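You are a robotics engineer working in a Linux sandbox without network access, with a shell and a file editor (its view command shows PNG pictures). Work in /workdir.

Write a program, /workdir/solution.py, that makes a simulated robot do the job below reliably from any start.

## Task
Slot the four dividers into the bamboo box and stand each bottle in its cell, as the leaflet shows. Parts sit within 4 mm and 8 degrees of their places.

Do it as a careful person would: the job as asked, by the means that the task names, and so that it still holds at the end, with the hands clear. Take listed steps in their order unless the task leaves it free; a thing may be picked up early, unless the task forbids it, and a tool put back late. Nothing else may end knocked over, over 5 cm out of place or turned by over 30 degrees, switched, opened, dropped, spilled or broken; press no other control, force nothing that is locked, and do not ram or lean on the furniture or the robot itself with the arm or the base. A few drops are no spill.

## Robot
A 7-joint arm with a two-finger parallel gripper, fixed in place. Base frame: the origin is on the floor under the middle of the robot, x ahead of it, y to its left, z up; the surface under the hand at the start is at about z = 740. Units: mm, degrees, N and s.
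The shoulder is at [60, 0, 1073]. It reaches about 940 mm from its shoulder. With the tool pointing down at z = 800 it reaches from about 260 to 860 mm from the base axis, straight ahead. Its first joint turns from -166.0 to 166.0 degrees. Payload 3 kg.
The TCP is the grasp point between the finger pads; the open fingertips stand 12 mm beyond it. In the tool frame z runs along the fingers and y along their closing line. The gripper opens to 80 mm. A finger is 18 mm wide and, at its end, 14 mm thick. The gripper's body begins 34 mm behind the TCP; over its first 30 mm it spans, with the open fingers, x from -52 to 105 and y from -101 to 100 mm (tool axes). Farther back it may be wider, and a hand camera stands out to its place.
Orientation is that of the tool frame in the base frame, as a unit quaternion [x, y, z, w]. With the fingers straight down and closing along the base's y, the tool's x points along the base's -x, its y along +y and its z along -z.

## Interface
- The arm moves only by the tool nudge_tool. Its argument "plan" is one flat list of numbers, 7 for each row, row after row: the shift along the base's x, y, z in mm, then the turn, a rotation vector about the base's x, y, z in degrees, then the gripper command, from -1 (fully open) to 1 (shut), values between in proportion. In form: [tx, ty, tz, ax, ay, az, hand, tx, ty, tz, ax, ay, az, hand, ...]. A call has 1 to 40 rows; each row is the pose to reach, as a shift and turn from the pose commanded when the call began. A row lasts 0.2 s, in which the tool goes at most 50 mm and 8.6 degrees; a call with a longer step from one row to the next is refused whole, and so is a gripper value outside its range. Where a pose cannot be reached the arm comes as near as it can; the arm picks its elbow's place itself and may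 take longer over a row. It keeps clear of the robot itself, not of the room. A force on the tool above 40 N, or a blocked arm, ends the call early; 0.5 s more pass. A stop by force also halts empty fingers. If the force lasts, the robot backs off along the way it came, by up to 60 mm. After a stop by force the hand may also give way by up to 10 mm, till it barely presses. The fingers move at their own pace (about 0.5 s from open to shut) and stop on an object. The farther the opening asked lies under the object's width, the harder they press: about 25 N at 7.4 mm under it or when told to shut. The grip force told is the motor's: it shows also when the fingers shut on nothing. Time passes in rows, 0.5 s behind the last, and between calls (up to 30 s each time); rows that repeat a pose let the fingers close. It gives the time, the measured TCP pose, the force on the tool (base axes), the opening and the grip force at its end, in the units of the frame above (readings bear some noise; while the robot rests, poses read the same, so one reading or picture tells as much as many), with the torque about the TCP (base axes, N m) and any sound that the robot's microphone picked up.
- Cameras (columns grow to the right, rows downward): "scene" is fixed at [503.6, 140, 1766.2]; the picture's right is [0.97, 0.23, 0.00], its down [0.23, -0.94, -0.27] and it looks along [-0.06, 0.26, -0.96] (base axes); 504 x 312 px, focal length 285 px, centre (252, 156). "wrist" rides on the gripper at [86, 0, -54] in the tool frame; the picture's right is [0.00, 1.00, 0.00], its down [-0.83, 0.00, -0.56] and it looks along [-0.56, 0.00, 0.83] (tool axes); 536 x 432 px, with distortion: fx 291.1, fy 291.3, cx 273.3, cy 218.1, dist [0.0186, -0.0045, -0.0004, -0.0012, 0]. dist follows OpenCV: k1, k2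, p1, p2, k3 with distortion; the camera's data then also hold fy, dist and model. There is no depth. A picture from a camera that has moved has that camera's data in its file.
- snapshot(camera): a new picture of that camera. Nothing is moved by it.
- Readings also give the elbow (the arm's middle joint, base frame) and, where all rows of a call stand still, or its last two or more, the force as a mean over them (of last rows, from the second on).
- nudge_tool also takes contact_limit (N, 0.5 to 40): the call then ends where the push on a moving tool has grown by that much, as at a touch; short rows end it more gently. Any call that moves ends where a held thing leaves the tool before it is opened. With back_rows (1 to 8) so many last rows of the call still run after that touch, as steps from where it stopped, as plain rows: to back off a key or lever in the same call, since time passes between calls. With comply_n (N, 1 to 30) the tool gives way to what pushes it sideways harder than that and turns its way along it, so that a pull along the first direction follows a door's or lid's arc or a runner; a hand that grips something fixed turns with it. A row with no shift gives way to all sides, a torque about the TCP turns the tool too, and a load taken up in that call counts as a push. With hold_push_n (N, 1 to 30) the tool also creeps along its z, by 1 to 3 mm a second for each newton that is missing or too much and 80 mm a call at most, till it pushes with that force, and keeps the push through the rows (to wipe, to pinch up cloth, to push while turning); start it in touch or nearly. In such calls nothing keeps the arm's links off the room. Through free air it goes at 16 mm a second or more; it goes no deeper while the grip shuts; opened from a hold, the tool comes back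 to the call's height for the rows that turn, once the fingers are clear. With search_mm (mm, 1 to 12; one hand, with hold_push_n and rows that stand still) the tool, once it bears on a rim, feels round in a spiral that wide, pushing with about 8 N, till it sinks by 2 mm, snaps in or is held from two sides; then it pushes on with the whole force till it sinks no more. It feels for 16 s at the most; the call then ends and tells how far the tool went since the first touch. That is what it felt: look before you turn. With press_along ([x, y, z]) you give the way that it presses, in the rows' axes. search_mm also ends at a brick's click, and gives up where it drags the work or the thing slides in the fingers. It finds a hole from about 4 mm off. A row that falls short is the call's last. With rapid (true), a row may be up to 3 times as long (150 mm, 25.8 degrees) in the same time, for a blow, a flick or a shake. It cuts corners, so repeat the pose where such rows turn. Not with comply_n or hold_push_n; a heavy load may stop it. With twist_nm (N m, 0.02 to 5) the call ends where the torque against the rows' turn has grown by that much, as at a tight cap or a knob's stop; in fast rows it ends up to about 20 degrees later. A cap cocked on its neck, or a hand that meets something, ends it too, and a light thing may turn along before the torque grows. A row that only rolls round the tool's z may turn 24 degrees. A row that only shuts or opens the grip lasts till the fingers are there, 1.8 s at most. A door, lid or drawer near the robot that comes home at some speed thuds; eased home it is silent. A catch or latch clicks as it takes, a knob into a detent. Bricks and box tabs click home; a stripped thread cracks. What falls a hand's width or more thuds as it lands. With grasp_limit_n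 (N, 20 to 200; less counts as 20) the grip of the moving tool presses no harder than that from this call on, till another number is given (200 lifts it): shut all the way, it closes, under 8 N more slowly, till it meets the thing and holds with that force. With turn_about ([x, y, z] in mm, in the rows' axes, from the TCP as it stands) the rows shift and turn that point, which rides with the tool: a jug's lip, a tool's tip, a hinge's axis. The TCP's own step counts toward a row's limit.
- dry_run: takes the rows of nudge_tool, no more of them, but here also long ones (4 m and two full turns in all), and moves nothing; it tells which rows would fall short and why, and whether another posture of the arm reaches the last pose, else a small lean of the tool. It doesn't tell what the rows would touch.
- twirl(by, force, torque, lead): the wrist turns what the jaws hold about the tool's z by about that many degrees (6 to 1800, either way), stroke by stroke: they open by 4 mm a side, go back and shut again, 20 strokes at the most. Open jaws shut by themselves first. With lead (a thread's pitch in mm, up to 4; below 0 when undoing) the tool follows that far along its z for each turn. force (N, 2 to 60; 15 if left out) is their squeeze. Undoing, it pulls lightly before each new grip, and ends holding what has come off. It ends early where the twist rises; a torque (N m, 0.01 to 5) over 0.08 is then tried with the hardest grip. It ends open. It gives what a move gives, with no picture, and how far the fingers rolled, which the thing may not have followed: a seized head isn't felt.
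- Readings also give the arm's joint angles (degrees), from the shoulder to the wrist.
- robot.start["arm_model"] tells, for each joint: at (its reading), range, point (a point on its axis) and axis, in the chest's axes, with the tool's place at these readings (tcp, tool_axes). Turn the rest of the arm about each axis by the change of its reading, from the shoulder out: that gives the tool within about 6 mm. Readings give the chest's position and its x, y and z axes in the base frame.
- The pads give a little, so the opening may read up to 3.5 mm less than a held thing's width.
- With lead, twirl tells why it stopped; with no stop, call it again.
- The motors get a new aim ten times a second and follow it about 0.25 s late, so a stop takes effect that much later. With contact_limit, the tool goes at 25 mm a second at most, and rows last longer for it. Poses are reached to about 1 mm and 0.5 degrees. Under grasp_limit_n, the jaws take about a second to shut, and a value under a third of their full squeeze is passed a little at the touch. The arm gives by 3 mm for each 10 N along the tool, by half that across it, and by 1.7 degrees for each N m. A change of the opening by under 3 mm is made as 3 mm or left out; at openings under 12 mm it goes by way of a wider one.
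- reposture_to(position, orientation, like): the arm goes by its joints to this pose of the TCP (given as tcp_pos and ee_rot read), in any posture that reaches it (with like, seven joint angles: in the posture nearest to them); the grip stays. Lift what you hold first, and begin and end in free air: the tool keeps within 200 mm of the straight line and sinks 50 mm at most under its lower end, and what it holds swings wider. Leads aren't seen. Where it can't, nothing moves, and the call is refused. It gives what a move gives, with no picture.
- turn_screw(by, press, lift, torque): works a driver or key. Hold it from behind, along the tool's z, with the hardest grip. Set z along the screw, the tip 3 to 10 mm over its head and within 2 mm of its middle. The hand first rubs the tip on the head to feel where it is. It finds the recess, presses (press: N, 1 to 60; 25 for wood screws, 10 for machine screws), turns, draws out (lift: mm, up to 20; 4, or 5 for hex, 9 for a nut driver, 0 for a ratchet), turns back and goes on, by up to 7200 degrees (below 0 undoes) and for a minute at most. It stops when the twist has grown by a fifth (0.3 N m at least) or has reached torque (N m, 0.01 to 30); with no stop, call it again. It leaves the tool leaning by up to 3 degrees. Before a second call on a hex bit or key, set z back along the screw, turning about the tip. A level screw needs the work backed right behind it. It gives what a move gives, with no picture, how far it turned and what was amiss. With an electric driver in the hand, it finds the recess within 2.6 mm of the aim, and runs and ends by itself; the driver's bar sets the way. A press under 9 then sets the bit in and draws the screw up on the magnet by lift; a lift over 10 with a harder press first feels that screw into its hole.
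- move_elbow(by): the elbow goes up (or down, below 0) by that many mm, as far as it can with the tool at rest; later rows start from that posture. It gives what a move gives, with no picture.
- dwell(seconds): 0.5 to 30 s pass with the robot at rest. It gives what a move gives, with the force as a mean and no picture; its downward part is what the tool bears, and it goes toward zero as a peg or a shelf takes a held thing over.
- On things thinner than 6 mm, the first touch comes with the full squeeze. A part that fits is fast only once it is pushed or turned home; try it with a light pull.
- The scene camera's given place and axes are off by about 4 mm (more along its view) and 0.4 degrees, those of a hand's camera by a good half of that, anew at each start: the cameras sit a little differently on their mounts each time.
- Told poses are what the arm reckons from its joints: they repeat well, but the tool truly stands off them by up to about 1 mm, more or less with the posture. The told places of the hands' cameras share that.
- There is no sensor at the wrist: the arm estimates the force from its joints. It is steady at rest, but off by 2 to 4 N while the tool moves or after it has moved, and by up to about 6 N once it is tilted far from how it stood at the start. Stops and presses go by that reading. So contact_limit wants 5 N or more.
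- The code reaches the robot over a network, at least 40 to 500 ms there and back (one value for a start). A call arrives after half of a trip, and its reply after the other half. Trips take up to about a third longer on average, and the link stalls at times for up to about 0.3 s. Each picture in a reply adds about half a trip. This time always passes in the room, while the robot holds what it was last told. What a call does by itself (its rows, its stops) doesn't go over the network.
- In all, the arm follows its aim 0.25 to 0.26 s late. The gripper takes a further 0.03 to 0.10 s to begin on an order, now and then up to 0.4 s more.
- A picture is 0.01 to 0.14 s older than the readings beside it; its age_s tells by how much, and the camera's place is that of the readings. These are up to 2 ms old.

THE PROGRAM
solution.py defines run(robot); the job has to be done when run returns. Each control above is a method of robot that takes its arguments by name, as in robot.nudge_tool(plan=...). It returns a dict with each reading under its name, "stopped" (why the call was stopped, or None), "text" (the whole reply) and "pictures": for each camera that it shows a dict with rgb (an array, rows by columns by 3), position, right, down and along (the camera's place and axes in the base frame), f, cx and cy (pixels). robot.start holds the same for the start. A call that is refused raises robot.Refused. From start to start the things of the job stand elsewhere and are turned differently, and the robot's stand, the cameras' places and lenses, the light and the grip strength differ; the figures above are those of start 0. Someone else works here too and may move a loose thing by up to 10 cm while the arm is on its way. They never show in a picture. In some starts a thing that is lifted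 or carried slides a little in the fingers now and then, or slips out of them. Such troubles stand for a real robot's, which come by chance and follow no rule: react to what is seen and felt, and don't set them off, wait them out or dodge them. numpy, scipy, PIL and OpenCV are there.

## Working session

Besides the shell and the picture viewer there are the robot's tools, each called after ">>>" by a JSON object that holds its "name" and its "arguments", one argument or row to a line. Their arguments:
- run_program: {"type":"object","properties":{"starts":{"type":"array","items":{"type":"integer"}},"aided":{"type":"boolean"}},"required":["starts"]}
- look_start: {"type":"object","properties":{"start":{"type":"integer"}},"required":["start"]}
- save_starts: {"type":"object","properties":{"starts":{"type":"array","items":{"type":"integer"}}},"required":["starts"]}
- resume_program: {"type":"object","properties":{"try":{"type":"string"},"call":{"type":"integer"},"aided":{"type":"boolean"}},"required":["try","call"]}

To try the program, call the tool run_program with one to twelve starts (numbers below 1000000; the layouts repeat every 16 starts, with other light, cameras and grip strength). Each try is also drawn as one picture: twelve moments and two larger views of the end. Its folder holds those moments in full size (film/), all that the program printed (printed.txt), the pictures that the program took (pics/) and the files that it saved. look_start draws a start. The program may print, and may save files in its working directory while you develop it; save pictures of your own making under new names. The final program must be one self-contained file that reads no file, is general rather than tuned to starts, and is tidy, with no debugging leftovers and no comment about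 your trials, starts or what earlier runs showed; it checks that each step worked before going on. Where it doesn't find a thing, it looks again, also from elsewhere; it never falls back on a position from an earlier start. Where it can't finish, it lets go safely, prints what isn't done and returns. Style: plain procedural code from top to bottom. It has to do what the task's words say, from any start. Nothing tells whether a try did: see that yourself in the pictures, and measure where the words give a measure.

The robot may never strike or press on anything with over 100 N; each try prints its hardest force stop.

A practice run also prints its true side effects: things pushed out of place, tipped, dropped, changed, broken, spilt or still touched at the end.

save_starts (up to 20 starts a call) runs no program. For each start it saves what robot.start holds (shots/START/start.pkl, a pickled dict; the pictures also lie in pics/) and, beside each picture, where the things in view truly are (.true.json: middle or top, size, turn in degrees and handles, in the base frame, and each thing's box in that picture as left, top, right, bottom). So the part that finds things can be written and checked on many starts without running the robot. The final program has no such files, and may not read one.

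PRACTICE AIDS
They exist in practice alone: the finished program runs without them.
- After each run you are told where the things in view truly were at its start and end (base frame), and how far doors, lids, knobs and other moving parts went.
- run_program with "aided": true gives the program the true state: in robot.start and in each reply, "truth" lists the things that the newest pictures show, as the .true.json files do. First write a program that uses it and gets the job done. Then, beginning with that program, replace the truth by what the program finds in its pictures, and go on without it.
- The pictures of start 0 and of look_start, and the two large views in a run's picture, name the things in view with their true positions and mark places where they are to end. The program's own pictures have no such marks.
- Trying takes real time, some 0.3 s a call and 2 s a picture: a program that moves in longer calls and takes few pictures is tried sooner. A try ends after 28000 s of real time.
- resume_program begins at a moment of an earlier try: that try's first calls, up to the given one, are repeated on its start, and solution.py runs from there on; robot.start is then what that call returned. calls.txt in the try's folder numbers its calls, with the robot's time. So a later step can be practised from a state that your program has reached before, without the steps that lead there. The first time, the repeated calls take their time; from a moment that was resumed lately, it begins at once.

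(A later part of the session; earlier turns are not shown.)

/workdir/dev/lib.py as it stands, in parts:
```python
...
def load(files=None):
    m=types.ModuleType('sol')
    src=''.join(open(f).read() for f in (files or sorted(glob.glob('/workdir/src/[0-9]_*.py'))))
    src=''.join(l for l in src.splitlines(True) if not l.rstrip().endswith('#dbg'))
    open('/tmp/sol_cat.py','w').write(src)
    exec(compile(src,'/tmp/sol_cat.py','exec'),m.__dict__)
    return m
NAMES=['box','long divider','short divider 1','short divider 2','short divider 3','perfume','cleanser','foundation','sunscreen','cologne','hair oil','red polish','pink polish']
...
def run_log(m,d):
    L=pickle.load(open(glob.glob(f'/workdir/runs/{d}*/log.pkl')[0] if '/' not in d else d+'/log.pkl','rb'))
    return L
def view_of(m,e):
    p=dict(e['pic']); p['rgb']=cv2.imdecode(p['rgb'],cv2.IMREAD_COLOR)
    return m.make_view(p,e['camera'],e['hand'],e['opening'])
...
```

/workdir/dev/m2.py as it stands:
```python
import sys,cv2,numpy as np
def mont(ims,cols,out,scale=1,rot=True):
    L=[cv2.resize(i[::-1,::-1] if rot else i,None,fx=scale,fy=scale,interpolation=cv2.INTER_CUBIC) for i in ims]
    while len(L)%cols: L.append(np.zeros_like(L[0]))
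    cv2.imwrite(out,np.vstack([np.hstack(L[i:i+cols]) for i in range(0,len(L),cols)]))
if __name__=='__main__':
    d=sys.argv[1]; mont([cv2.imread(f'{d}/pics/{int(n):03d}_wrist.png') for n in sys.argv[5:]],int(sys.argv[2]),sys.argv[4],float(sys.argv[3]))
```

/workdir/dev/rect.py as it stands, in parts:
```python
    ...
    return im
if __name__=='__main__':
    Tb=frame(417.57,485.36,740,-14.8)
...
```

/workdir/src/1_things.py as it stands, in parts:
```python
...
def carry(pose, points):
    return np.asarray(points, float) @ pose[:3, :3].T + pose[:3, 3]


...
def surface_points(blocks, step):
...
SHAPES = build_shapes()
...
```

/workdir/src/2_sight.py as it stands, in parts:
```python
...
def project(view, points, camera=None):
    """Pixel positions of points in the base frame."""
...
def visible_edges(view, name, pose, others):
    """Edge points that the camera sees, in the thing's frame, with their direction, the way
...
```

>>> {"name": "run_program", "arguments": {
  "starts": [4,0,5,8],
  "aided": true
}}

```text
start 4: the program ran to its end; ended at 404 s after 266 calls; force stops 0; side effects: none; picture: runs/009_start4/film.png
truly, at the start (base frame, mm): bamboo box middle [411.0, 551.0, 759.0], turned -82.0 degrees; long divider middle [255.0, 735.0, 771.0], turned -45.0 degrees; short divider middle [226.0, 707.0, 771.0], turned -45.0 degrees; short divider middle [198.0, 679.0, 771.0], turned -45.0 degrees; short divider middle [170.0, 651.0, 771.0], turned -45.0 degrees; perfume bottle middle [593.0, 388.0, 784.0], turned 84.0 degrees; cleanser bottle middle [503.0, 265.0, 789.0], turned -101.0 degrees; foundation bottle middle [779.0, 446.0, 788.0], turned 140.0 degrees; sunscreen bottle middle [361.0, 296.0, 785.0], turned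 82.0 degrees; cologne bottle middle [591.0, 481.0, 779.0], turned 138.0 degrees; hair oil bottle middle [703.0, 297.0, 782.0], turned 125.0 degrees; nail polish bottle middle [659.0, 447.0, 780.0], turned -2.0 degrees; nail polish bottle middle [619.0, 90.0, 780.0], turned 103.0 degrees
truly, at the end (base frame, mm): bamboo box middle [411.0, 551.0, 759.0], turned -82.0 degrees; long divider middle [403.0, 550.0, 771.0], turned -82.0 degrees; short divider middle [405.0, 591.0, 771.0], turned 8.0 degrees; short divider middle [413.0, 535.0, 771.0], turned 8.0 degrees; short divider middle [419.0, 495.0, 771.0], turned 8.0 degrees; perfume bottle middle [422.0, 623.0, 792.0], turned 98.0 degrees; cleanser bottle middle [429.0, 566.0, 797.0], turned -81.0 degrees; foundation bottle middle [436.0, 518.0, 796.0], turned -172.0 degrees; sunscreen bottle middle [442.0, 479.0, 793.0], turned 8.0 degrees; cologne bottle middle [375.0, 615.0, 787.0], turned -81.0 degrees; hair oil bottle middle [703.0, 297.0, 782.0], turned 125.0 degrees; nail polish bottle middle [659.0, 447.0, 780.0], turned -2.0 degrees; nail polish bottle middle [619.0, 90.0, 780.0], turned 103.0 degrees
Stopped: the arm did not get there (out of reach)
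Not done: hair oil, red polish, pink polish
cpu 40, time 404, calls 266, pictures 82

start 0: the program ran to its end; ended at 414 s after 280 calls; force stops 0; side effects: none; picture: runs/009_start0/film.png
truly, at the start (base frame, mm): bamboo box middle [356.0, 438.0, 759.0], turned -39.0 degrees; long divider middle [290.0, 700.0, 771.0], turned -45.0 degrees; short divider middle [262.0, 672.0, 771.0], turned -45.0 degrees; short divider middle [233.0, 643.0, 771.0], turned -45.0 degrees; short divider middle [205.0, 615.0, 771.0], turned -45.0 degrees; perfume bottle middle [507.0, 611.0, 784.0], turned -62.0 degrees; cleanser bottle middle [536.0, 439.0, 789.0], turned 85.0 degrees; foundation bottle middle [800.0, 297.0, 788.0], turned 88.0 degrees; sunscreen bottle middle [609.0, 370.0, 785.0], turned 18.0 degrees; cologne bottle middle [573.0, 183.0, 779.0], turned -44.0 degrees; hair oil bottle middle [610.0, 492.0, 782.0], turned 50.0 degrees; nail polish bottle middle [707.0, 440.0, 780.0], turned 155.0 degrees; nail polish bottle middle [344.0, 300.0, 780.0], turned -128.0 degrees
truly, at the end (base frame, mm): bamboo box middle [356.0, 437.0, 759.0], turned -39.0 degrees; long divider middle [351.0, 430.0, 771.0], turned -39.0 degrees; short divider middle [325.0, 463.0, 771.0], turned 51.0 degrees; short divider middle [369.0, 426.0, 771.0], turned 51.0 degrees; perfume bottle middle [315.0, 497.0, 792.0], turned -40.0 degrees; cleanser bottle middle [359.0, 460.0, 797.0], turned 141.0 degrees; cologne bottle middle [285.0, 460.0, 787.0], turned -39.0 degrees; hair oil bottle middle [329.0, 422.0, 790.0], turned 141.0 degrees; nail polish bottle middle [707.0, 440.0, 780.0], turned 155.0 degrees; leaflet middle [735.0, 630.0, 873.0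], turned -45.0 degrees
Stopped: it could not be grasped
Not done: red polish, pink polish
cpu 39, time 414, calls 280, pictures 82

start 5: the program ran to its end; ended at 430 s after 266 calls; force stops 0; side effects: none; picture: runs/009_start5/film.png
truly, at the start (base frame, mm): bamboo box middle [442.0, 483.0, 759.0], turned -119.0 degrees; long divider middle [255.0, 735.0, 771.0], turned -45.0 degrees; short divider middle [226.0, 707.0, 771.0], turned -45.0 degrees; short divider middle [198.0, 679.0, 771.0], turned -45.0 degrees; short divider middle [170.0, 651.0, 771.0], turned -45.0 degrees; perfume bottle middle [720.0, 381.0, 784.0], turned 174.0 degrees; cleanser bottle middle [515.0, 296.0, 789.0], turned -107.0 degrees; foundation bottle middle [662.0, 511.0, 788.0], turned 87.0 degrees; sunscreen bottle middle [282.0, 384.0, 785.0], turned 124.0 degrees; cologne bottle middle [625.0, 266.0, 779.0], turned 18.0 degrees; hair oil bottle middle [774.0, 239.0, 782.0], turned -140.0 degrees; nail polish bottle middle [654.0, 331.0, 780.0], turned 131.0 degrees; nail polish bottle middle [656.0, 191.0, 780.0], turned -121.0 degrees
truly, at the end (base frame, mm): bamboo box middle [442.0, 483.0, 759.0], turned -119.0 degrees; long divider middle [435.0, 487.0, 771.0], turned -119.0 degrees; short divider middle [461.0, 519.0, 771.0], turned -29.0 degrees; short divider middle [435.0, 470.0, 771.0], turned -29.0 degrees; short divider middle [415.0, 434.0, 771.0], turned -29.0 degrees; perfume bottle middle [494.0, 535.0, 792.0], turned -120.0 degrees; cleanser bottle middle [466.0, 486.0, 797.0], turned -120.0 degrees; foundation bottle middle [442.0, 442.0, 796.0], turned 151.0 degrees; sunscreen bottle middle [423.0, 408.0, 793.0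], turned 152.0 degrees; cologne bottle middle [451.0, 558.0, 787.0], turned 60.0 degrees; hair oil bottle middle [774.0, 239.0, 782.0], turned -140.0 degrees; nail polish bottle middle [654.0, 331.0, 780.0], turned 131.0 degrees; nail polish bottle middle [656.0, 191.0, 780.0], turned -121.0 degrees
Stopped: the arm did not get there (out of reach)
Not done: hair oil, red polish, pink polish
cpu 43, time 430, calls 266, pictures 84

start 8: the program ran to its end; ended at 411 s after 260 calls; force stops 0; side effects: none; picture: runs/009_start8/film.png
truly, at the start (base frame, mm): bamboo box middle [389.0, 333.0, 759.0], turned -172.0 degrees; long divider middle [254.0, 665.0, 771.0], turned -45.0 degrees; short divider middle [226.0, 636.0, 771.0], turned -45.0 degrees; short divider middle [198.0, 608.0, 771.0], turned -45.0 degrees; short divider middle [170.0, 580.0, 771.0], turned -45.0 degrees; perfume bottle middle [481.0, 488.0, 784.0], turned 35.0 degrees; cleanser bottle middle [631.0, 81.0, 789.0], turned 70.0 degrees; foundation bottle middle [532.0, 227.0, 788.0], turned 175.0 degrees; sunscreen bottle middle [377.0, 553.0, 785.0], turned -30.0 degrees; cologne bottle middle [738.0, 290.0, 779.0], turned 48.0 degrees; hair oil bottle middle [454.0, 146.0, 782.0], turned 115.0 degrees; nail polish bottle middle [722.0, 50.0, 780.0], turned -84.0 degrees; nail polish bottle middle [575.0, 145.0, 780.0], turned -78.0 degrees
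truly, at the end (base frame, mm): bamboo box middle [388.0, 333.0, 759.0], turned -172.0 degrees; long divider middle [387.0, 341.0, 771.0], turned -172.0 degrees; short divider middle [429.0, 339.0, 771.0], turned -82.0 degrees; short divider middle [373.0, 331.0, 771.0], turned -82.0 degrees; short divider middle [332.0, 325.0, 771.0], turned -82.0 degrees; perfume bottle middle [461.0, 323.0, 792.0], turned 8.0 degrees; cleanser bottle middle [404.0, 316.0, 797.0], turned -172.0 degrees; foundation bottle middle [355.0, 308.0, 796.0], turned 98.0 degrees; cologne bottle middle [454.0, 371.0, 787.0], turned 8.0 degrees; hair oil bottle middle [397.0, 364.0, 790.0], turned -172.0 degrees; nail polish bottle middle [722.0, 50.0, 780.0], turned -84.0 degrees
Stopped: it could not be grasped
Not done: red polish, pink polish
cpu 40, time 411, calls 260, pictures 82
```

```bash
cd /workdir && grep -h shut runs/009_start*/dbg.txt | awk '{printf "%s/%s ", $5,$6} END{print ""}'; tail -n 14 runs/009_start4/dbg.txt | cut -c1-200; echo; tail -n 9 runs/009_start0/dbg.txt | cut -c1-200; echo; grep -h "seat\|moved\|gone" runs/009_start*/dbg.txt | cut -c1-120
```

```text
5.1/24.8 5.1/25.2 5.1/24.5 5.1/24.6 23.7/25.3 21.9/24.4 21.0/24.8 20.7/25.2 21.9/25.1 18.0/24.7 5.0/32.6 5.0/33.1 5.0/33.0 5.0/33.2 24.0/33.1 22.1/32.9 21.0/33.5 20.6/32.9 22.1/33.4 5.1/34.5 5.1/33.8 5.1/33.8 5.1/33.9 24.0/33.7 21.9/34.0 20.7/34.2 21.0/33.7 21.9/34.2 5.0/24.5 5.0/25.0 5.0/24.8 5.0/25.4 23.8/24.5 21.8/24.5 21.0/25.3 20.5/24.9 21.8/25.2 18.0/25.2 
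368 c247 p72 survey hair oil 0.42 TRUE d=[-0.5 -0.9 -0. ] yaw=-3.0 tilt=0/0.0
368 c247 p72 survey red polish 0.32 TRUE d=[ 1.   1.5 -0. ] yaw=23.8 tilt=0/0.0
368 c247 p72 survey pink polish 0.66 TRUE d=[-0.6 -0.3  0. ] yaw=-1.5 tilt=0/0.0
375 c248 p72 move [-205.6  137.5  -49.9    0.    -0.    58.1] err [-0.46  0.13 -0.55 -0.19  0.13 -0.11] F [0.6, 1.0, -0.4] [0.04, -0.17, -0.07] w 80.0 
379 c250 p73 move [355.4  -9.1  -0.2   0.1  -0.  -37. ] err [ 0.36 -0.57  0.04 -0.09  0.13  0.23] F [-1.2, 1.7, 1.3] [-0.02, -0.11, 0.06] w 80.0 
382 c252 p74 move [ 272.7 -212.8    0.     0.    -0.   -35.9] err [ 0.43 -1.14 -0.36 -0.24 -0.19  0.  ] F [-1.4, 1.1, -0.2] [-0.03, -0.26, -0.09] w 80.0 
385 c254 p75 move [  95.  -342.1   -0.1   -0.1   -0.   -37. ] err [ 0.29 -0.61  0.43  0.14  0.13  0.09] F [-0.7, 3.0, 0.2] [-0.37, 0.01, 0.05] w 80.0 
385 c255 p76 survey box 0.07 TRUE d=[-191.3 -143.6    0. ] yaw=125.1 tilt=0/0.0
392 c256 p76 move [-255.4  -99.6   60.1    0.    -0.1  -90. ] err [ 0.15  0.02  0.32 -0.3   0.07 -0.11] F [-0.1, 0.8, 0.8] [0.25, -0.11, -0.12] w 80.0 
394 c258 p77 move [ 23.6 169.1   0.1  -0.1   0.1  30. ] err [ 0.2   0.65  0.32  0.08  0.01 -0.01] F [-0.4, 0.2, -0.1] [0.2, -0.23, -0.12] w 80.0 
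396 c260 p78 move [-64.2 158.1   0.1   0.   -0.   30. ] err [ 0.37 -0.02  0.04  0.36 -0.26  0.01] F [-0.4, -0.1, 0.6] [0.11, -0.15, 0.02] w 80.0 
398 c262 p79 move [-134.6  105.1    0.     0.1    0.1   30. ] err [-0.25  0.2  -0.33  0.32 -0.06  0.1 ] F [0.3, -0.4, -0.3] [0.16, -0.11, 0.16] w 80.0 
400 c264 p80 move [-169.2   23.5   -0.1    0.1    0.1   30. ] err [ 0.16 -0.11  0.12  0.1   0.08 -0.07] F [1.0, 1.1, 0.7] [0.04, 0.06, -0.06] w 80.0 
404 c266 p81 move [-158.3  -64.1    0.     0.     0.    30. ] err [-10.85 -31.25  -1.24  -0.82   0.24   5.74] F [0.9, 1.9, 0.0] [-0.01, 0.09, 0.01] w 80.0 

406 c274 p79 move [  2.3   4.5   0.1   0.1  -0.  -72. ] err [ 0.25  0.48  0.4   0.24  0.1  -0.49] F [0.6, -2.6, -1.2] [0.28, 0.08, 0.13] w 79.5 
407 c275 p79 move [74.3 50.7  0.1  0.1 -0.  -0.2] err [-0.2  -0.99 -0.1   0.24  0.1   0.09] F [-0.5, -1.7, -0.9] [0.23, -0.07, -0.05] w 79.5 
407 c276 p80 measure red polish 0.49 TRUE d=[-0.1  1.  -0. ] yaw=4.0 tilt=0/0.0
407 c276 p80 grasp red polish [ -0.   0. -71.   0.   0.   0.] 90 rolls 35 -1
409 c277 p80 move [-74.2 -51.1   0.1  -0.1   0.1   0. ] err [-0.13  0.29  0.33 -0.04  0.18  0.09] F [0.4, -0.7, -0.9] [0.07, 0.33, 0.23] w 79.5 
412 c278 p80 move [-1.8 -4.8 -0.   0.3 -0.1 75.4] err [-0.4   0.43  0.1  -0.19  0.28 -0.32] F [1.3, -2.7, -0.1] [0.26, 0.31, 0.1] w 79.5 
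414 c279 p80 move [74.6 50.4  0.   0.1 -0.1 -0.1] err [-0.47  0.1  -0.2   0.16 -0.03  0.18] F [0.6, -3.2, 0.1] [0.37, 0.11, 0.1] w 79.5 
414 c280 p81 moved red polish (np.float64(5.589052492650334), np.float64(88.9158156053957)) 0.49 0 TRUE d=[ 1.  -4.4 -0. ] yaw=-87.1 tilt=0/0.0
414 c280 p81 measure red polish 0.5 TRUE d=[ 0.8 -4.7 -0. ] yaw=-88.5 tilt=0/0.0

68 c34 p11 seat [ 0.54 -0.44  0.8   0.16 -0.    0.1 ]
106 c60 p18 seat [ 1.1  -0.59  1.42 -0.66 -0.3   0.05]
144 c84 p25 seat [ 1.02  0.43  1.38 -0.36 -0.21  0.26]
182 c108 p32 seat [ 0.33  0.17  1.72 -0.11 -0.48  0.31]
216 c133 p39 seat [ 0.03 -0.97 -0.09  0.06  0.39  0.79]
243 c156 p46 seat [-1.36  0.85  0.65  0.41  0.31  2.22]
279 c181 p53 seat [ 0.46  0.09  1.47  0.14 -0.27  0.07]
306 c204 p60 seat [-0.   -0.46  2.53  0.18 -0.28 -1.24]
337 c227 p67 seat [ 0.54  0.65  1.93  0.51 -0.21 -0.31]
371 c252 p74 seat [-0.85 -0.14 -0.45 -0.29  0.11  0.04]
384 c260 p76 moved red polish (np.float64(5.984180633519592), np.float64(90.80052861106454)) 0.47 0 TRUE d=[ 0.8 -4.6 -0
414 c280 p81 moved red polish (np.float64(5.589052492650334), np.float64(88.9158156053957)) 0.49 0 TRUE d=[ 1.  -4.4 -0.
71 c34 p11 seat [ 0.45  0.81  1.17 -0.03 -0.06 -0.15]
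109 c60 p18 seat [ 0.41 -0.61  1.33 -0.49 -0.64 -0.33]
147 c86 p25 seat [ 1.01  0.86  1.62 -0.43 -0.54 -0.09]
184 c110 p32 seat [ 1.65  0.54  1.53 -0.13 -0.85  0.07]
219 c135 p39 seat [-3.77  0.9   2.51  1.26  1.6   0.29]
250 c159 p46 seat [-0.81  0.38  0.57 -0.29  0.51  3.88]
283 c185 p53 seat [-0.19 -1.21  1.89 -0.18  0.05 -0.26]
313 c208 p60 seat [ 0.27 -0.11  2.2   0.18 -0.41 -0.02]
321 c215 p62 moved hair oil (np.float64(5.469305897688837), np.float64(152.86120416002043)) 0.47 0 TRUE d=[ 3.1 -5.  -0.
347 c233 p67 seat [ -7.81   9.28  17.19  25.5    9.3  -37.48]
75 c34 p11 seat [ 0.06 -0.14  0.91 -0.09  0.1  -0.07]
116 c60 p18 seat [ 0.2  -0.32  1.1  -0.33 -0.34 -0.31]
157 c86 p25 seat [ 0.64  1.39  0.89 -0.   -0.29  0.2 ]
195 c110 p32 seat [ 0.52  0.6   1.21 -0.27 -0.37  0.04]
234 c135 p39 seat [ 0.07 -1.75 -1.9   2.06 -2.    1.38]
265 c158 p46 seat [ 0.98 -0.12  0.31  0.18 -0.18 -3.47]
301 c183 p53 seat [-0.1   0.92  1.67  0.51  0.07 -0.42]
331 c206 p60 seat [-0.32 -0.12  2.86  0.18 -0.21 -0.96]
369 c233 p69 seat [-1.68 -0.29  0.21 -0.07  0.83 -0.71]
74 c32 p11 seat [0.67 0.05 2.02 0.   0.28 0.06]
113 c56 p18 seat [-0.11 -0.49  1.    0.51 -0.13  0.36]
151 c80 p25 seat [-0.47  0.87  0.63  0.7   0.07  0.01]
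187 c104 p32 seat [ 0.73  0.25  0.78  0.43 -0.12  0.1 ]
217 c127 p39 seat [-0.62  1.4   0.94  1.5   0.97  1.01]
225 c133 p41 moved red polish (np.float64(5.1039065832264745), np.float64(152.94916976518027)) 0.58 0 TRUE d=[-0.1  1.1 
250 c150 p46 seat [-0.57  0.18  1.85 -0.2   0.   -0.12]
256 c156 p48 moved sunscreen (np.float64(9.7983110081117), np.float64(81.05592952911958)) 0.65 0 TRUE d=[ 6.  -6.2 -0. ]
280 c173 p53 seat [-0.06 -0.17  1.1   0.14  0.07 -0.31]
289 c179 p55 moved sunscreen (np.float64(8.473539788573282), np.float64(101.75525443809097)) 0.62 0.42 TRUE d=[ 0.2 -0. 
316 c198 p61 seat [-0.04  0.88  2.2   0.36  0.03  0.01]
351 c223 p68 seat [-0.03 -0.36  0.7   0.02 -0.07 -0.3 ]
382 c246 p75 seat [-1.59 -0.51  0.74  0.1   0.07  0.29]
396 c254 p78 moved red polish (np.float64(9.680309683145122), np.float64(88.97895309621299)) 0.51 0 TRUE d=[-5.1  0.4 -0
401 c256 p79 moved red polish (np.float64(10.250776903241157), np.float64(90.70870610274449)) 0.47 0 TRUE d=[-0.2  9.5  
406 c258 p80 moved red polish (np.float64(10.272915201136579), np.float64(88.76997912970451)) 0.53 0 TRUE d=[-4.9  0.3 -
```

```bash
cd /workdir/dev && cat > crop.py <<'EOF'
from lib import *
# crop.py cols size  run:pic:name ...   (green/magenta = estimate after that picture, cyan = truth)
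m=load(); ims=[]; cache={}
S=int(sys.argv[2])
def after(L,k,name):
    e=L[k]; n=L[min(k+1,len(L)-1)]
    if e['held']==name: return e['hand']@np.linalg.inv(n['hand'])@n['poses'][name] if n['held']==name else e['poses'][name]
    return e['poses'][name] if n['held']==name else n['poses'][name]
def crop(m,v,poses,S,half=None):
    name,p=poses[0][:2]
    px=m.project(v,m.carry(p,m.surface_points(m.SHAPES[name],200))); px=np.clip(px,-50,580)
    c=(px.min(0)+px.max(0))/2; h=half or max((px.max(0)-px.min(0)).max()/2+12,30); s=S/2/h
    A=np.array([[-s,0,S/2+s*c[0]],[0,-s,S/2+s*c[1]]])
    im=cv2.warpAffine(np.clip(v['rgb']*200,0,255).astype(np.uint8)[...,::-1],A,(S,S),flags=cv2.INTER_CUBIC)
    for name,p,col,oth in poses:
        l,_,_,o=m.visible_edges(v,name,p,oth)
        if len(l):
            for q in m.project(v,m.carry(p,l))@A[:,:2].T+A[:,2]: cv2.circle(im,(int(round(q[0])),int(round(q[1]))),1,col,-1)
    return im
if __name__=='__main__':
  for a in sys.argv[3:]:
    r,k,name=a.split(':'); k=int(k); name=[n for n in NAMES if n.replace(' ','').startswith(name) or n.replace(' divider ','')==name][0]
    L=cache.setdefault(r,None) or run_log(m,r); cache[r]=L
    e=L[k]; v=view_of(m,e); oth={n:p for n,p in e['poses'].items() if n!=name}
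    im=crop(m,v,[(name,after(L,k,name),(0,255,0),oth)],S)
    cv2.putText(im,a[-14:],(2,12),0,0.45,(255,0,0)); ims.append(im)
  mont(ims,int(sys.argv[1]),'a.png',1,False)
EOF
grep -h "gone\|measure hair\|moved" ../runs/009_start4/dbg.txt ../runs/009_start5/dbg.txt| cut -c1-150
python3 crop.py 5 320 009_start0:80:red 009_start0:81:red 009_start8:78:red 009_start8:79:red 009_start4:68:hair 009_start5:62:hair 009_start5:67:col 009_start5:66:col 009_start8:48:sun 009_start5:39:perf 009_start5:46:cle 009_start0:73:hair 009_start0:72:hair 009_start0:59:sun 009_start0:52:foun
```

```text
321 c215 p62 moved hair oil (np.float64(5.469305897688837), np.float64(152.86120416002043)) 0.47 0 TRUE d=[ 3.1 -5.  -0. ] yaw=24.2 tilt=0/0.0
359 c240 p69 measure hair oil 0.11 TRUE d=[  3.4 -16.7  -0. ] yaw=-0.7 tilt=0/0.0
379 c240 p71 measure hair oil 0.2 TRUE d=[-1.9 -9.9 -0. ] yaw=-0.3 tilt=0/0.0
```

View /workdir/dev/a.png

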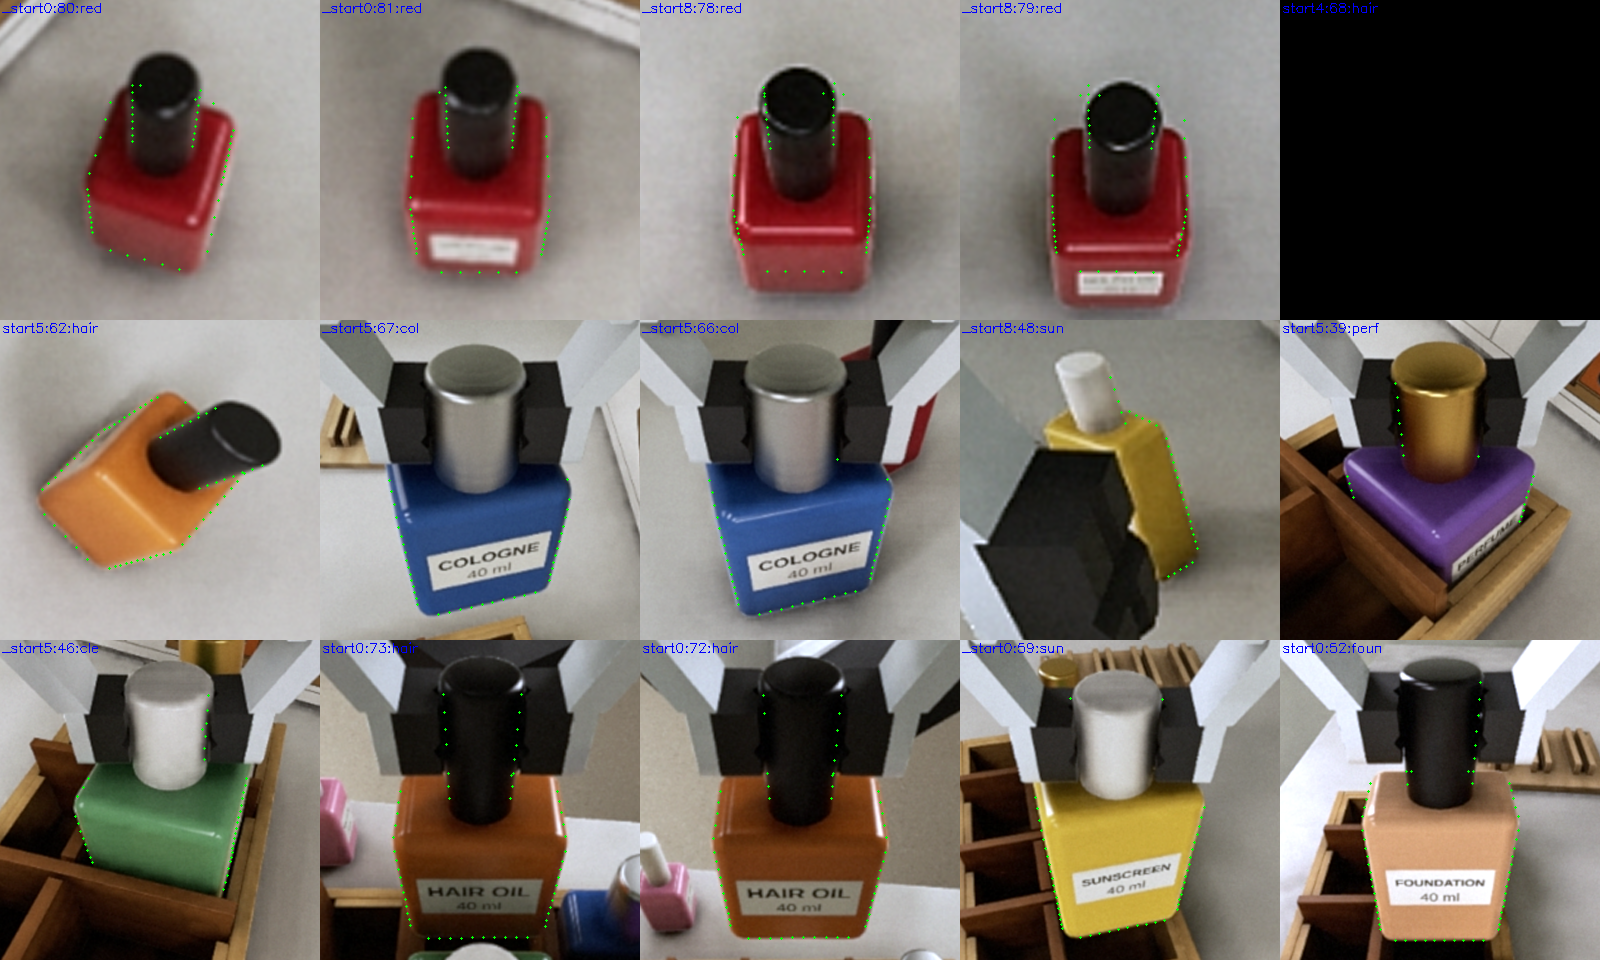

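```bash
cd /workdir && grep -A32 "===== cologne" runs/009_start5/dbg.txt | cut -c1-170 | sed 's/ F \[.*\] w/ w/' | tail -n 24; grep -h " held " runs/009_start*/dbg.txt | awk '{n=$0; sub(/.*change \[/,"",n); sub(/\].*/,"",n); split(n,a," "); m=0; for(i=1;i<=6;i++){v=a[i]<0?-a[i]:a[i]; if(v>m)m=v} if(m>2.2) print}' | cut -c1-170
```

```text
344 c216 p64 measure cologne 0.53 TRUE d=[ 0.4  1.5 -0. ] yaw=7.5 tilt=0/0.0
346 c217 p64 move [ -1.3  -1.4 -98.9  -0.1  -0.    6.7] err [-0.47  0.14 -0.    0.16  0.01  0.25] w 44.1 
346 c218 p65 measure cologne 0.57 TRUE d=[ 0.7  0.2 -0. ] yaw=0.8 tilt=0/0.0
348 c219 p65 move [  0.8  -1.3 -14.   -0.    0.1  -6.6] err [ 0.21  0.06 -0.    0.08 -0.08 -0.11] w 44.1 
350 c220 p65 move [  0.    0.1 -28.   -0.    0.   -0. ] err [-0.33  0.63  0.4  -0.    0.   -0.11] w 44.1 
352 c221 p65 move [0. 0. 0. 0. 0. 0.] err [-0.2   0.21  0.06 -0.    0.   -0.07] w 21.9 
352 c221 p65 shut 21.9 34.2 [1.3, 0.3, 0.4]
352 c222 p66 held cologne 0.87 change [-0.7   0.48 -0.89  0.48 -0.19  0.17] TRUE d=[ 0.2  0.8 -0.5] yaw=0.9 tilt=0/0.5
354 c223 p66 move [ 0.  0. 30. -0.  0. -0.] err [-0.12 -0.06  0.04 -0.    0.   -0.05] w 21.9 
355 c224 p66 move [  0.    0.1 111.2  -0.    0.    0. ] err [ 0.07  0.51 -0.5  -0.    0.    0.08] w 21.9 
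358 c225 p66 move [-174.9  292.4   -0.2   -0.5   -0.2   42.4] err [-0.24  0.22 -0.   -0.19  0.08  0.09] w 21.9 
358 c226 p67 held cologne 0.89 change [ 0.02 -0.4   0.73 -0.37  0.2  -0.56] TRUE d=[-0.1  0.5  0.3] yaw=-0.4 tilt=1/0.6
358 c226 p67 measure box 0.96 TRUE d=[-0.  -0.3  0.1] yaw=0.3 tilt=0/0.0
361 c227 p67 move [ -0.3  -0.9 -73.2   0.4   0.2   0.5] err [ 0.49 -0.38  0.2  -0.1   0.04  0.19] w 21.9 
361 c228 p68 held cologne 0.84 change [ 0.15  0.15 -0.   -0.71  0.58  0.31] TRUE d=[-0.6  0.3  0.1] yaw=0.4 tilt=0/1.0
361 c228 p68 measure box 0.95 TRUE d=[ 0.  -0.4  0.1] yaw=0.1 tilt=0/0.0
363 c229 p68 move [-0.1 -0.2 -5.9  0.9  0.3 -0.3] err [-0.27 -0.38 -0.29 -0.21  0.03  0.29] w 21.9 
364 c230 p68 move [ -0.   -0.2 -14.1   0.1  -0.    0.1] err [ 0.5  -0.01 -0.1   0.28  0.32 -0.23] w 21.9 
366 c231 p68 move [ -0.1   0.1 -32.    0.    0.2  -0.1] err [ 0.51  0.14  0.4   0.17  0.36 -0.23] w 21.9 
366 c232 p68 TEXT time: 368.6 | tcp_pos: [450.5, 558.0, 816.9] | ee_rot: [0.928, -0.374, -0.004, -0.002] | force: [0.1, 0.0, 0.4] | ft_torque: [-0.15, 0.05, 0.03] | width
369 c232 p68 move [ -0.1   0.2 -11.9   0.    0.1  -0.1] err [ 0.25 -0.39 -4.1  -0.38  0.22  0.24] w 21.9 stopped in row 6: the force
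369 c233 p69 held cologne 0.5 change [-0.51  0.02  0.03  0.    0.32 -0.45] TRUE d=[-1.3  0.2  0.3] yaw=0.4 tilt=0/0.8
369 c233 p69 measure box 0.93 TRUE d=[-0.4 -0.3  0.1] yaw=0.1 tilt=0/0.0
369 c233 p69 seat [-1.68 -0.29  0.21 -0.07  0.83 -0.71]
243 c156 p46 held cleanser 0.63 change [0.23 0.37 0.2  0.08 0.36 2.3 ] TRUE d=[-1.6  2.1  0.6] yaw=2.0 tilt=0/0.5
250 c159 p46 held cleanser 0.6 change [ 0.38  1.08  0.35 -0.15  0.46  4.13] TRUE d=[ 1.1 -0.5  0.7] yaw=3.2 tilt=1/0.6
296 c197 p57 held sunscreen 0.9 change [ 0.19  0.05 -0.12  0.53 -0.51 -2.67] TRUE d=[ 0.1 -0.3 -0.1] yaw=0.3 tilt=0/0.6
347 c233 p67 held cologne 0.11 change [ -7.22 -22.32   9.97  25.49   9.31 -37.54] TRUE d=[-8.3 -9.7 13.2] yaw=-42.1 tilt=0/26.6
234 c135 p39 held perfume 0.46 change [-2.55 -5.   -1.4   1.97 -1.94  1.63] TRUE d=[-1.9 -4.  -1.9] yaw=2.7 tilt=1/2.9
265 c158 p46 held cleanser 0.84 change [-0.15 -0.37  0.19  0.37 -0.27 -3.33] TRUE d=[ 0.2 -0.7  0.4] yaw=-2.1 tilt=1/0.2
315 c195 p57 held sunscreen 0.74 change [ 0.54  0.69 -0.16  0.08 -0.09 -2.37] TRUE d=[-0.4  0.1 -0. ] yaw=0.1 tilt=0/0.0
300 c187 p58 held sunscreen 0.88 change [ 0.27  0.68  1.85 -0.38  0.11  3.69] TRUE d=[-0.3 -1.2  1.8] yaw=0.3 tilt=0/0.6
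```

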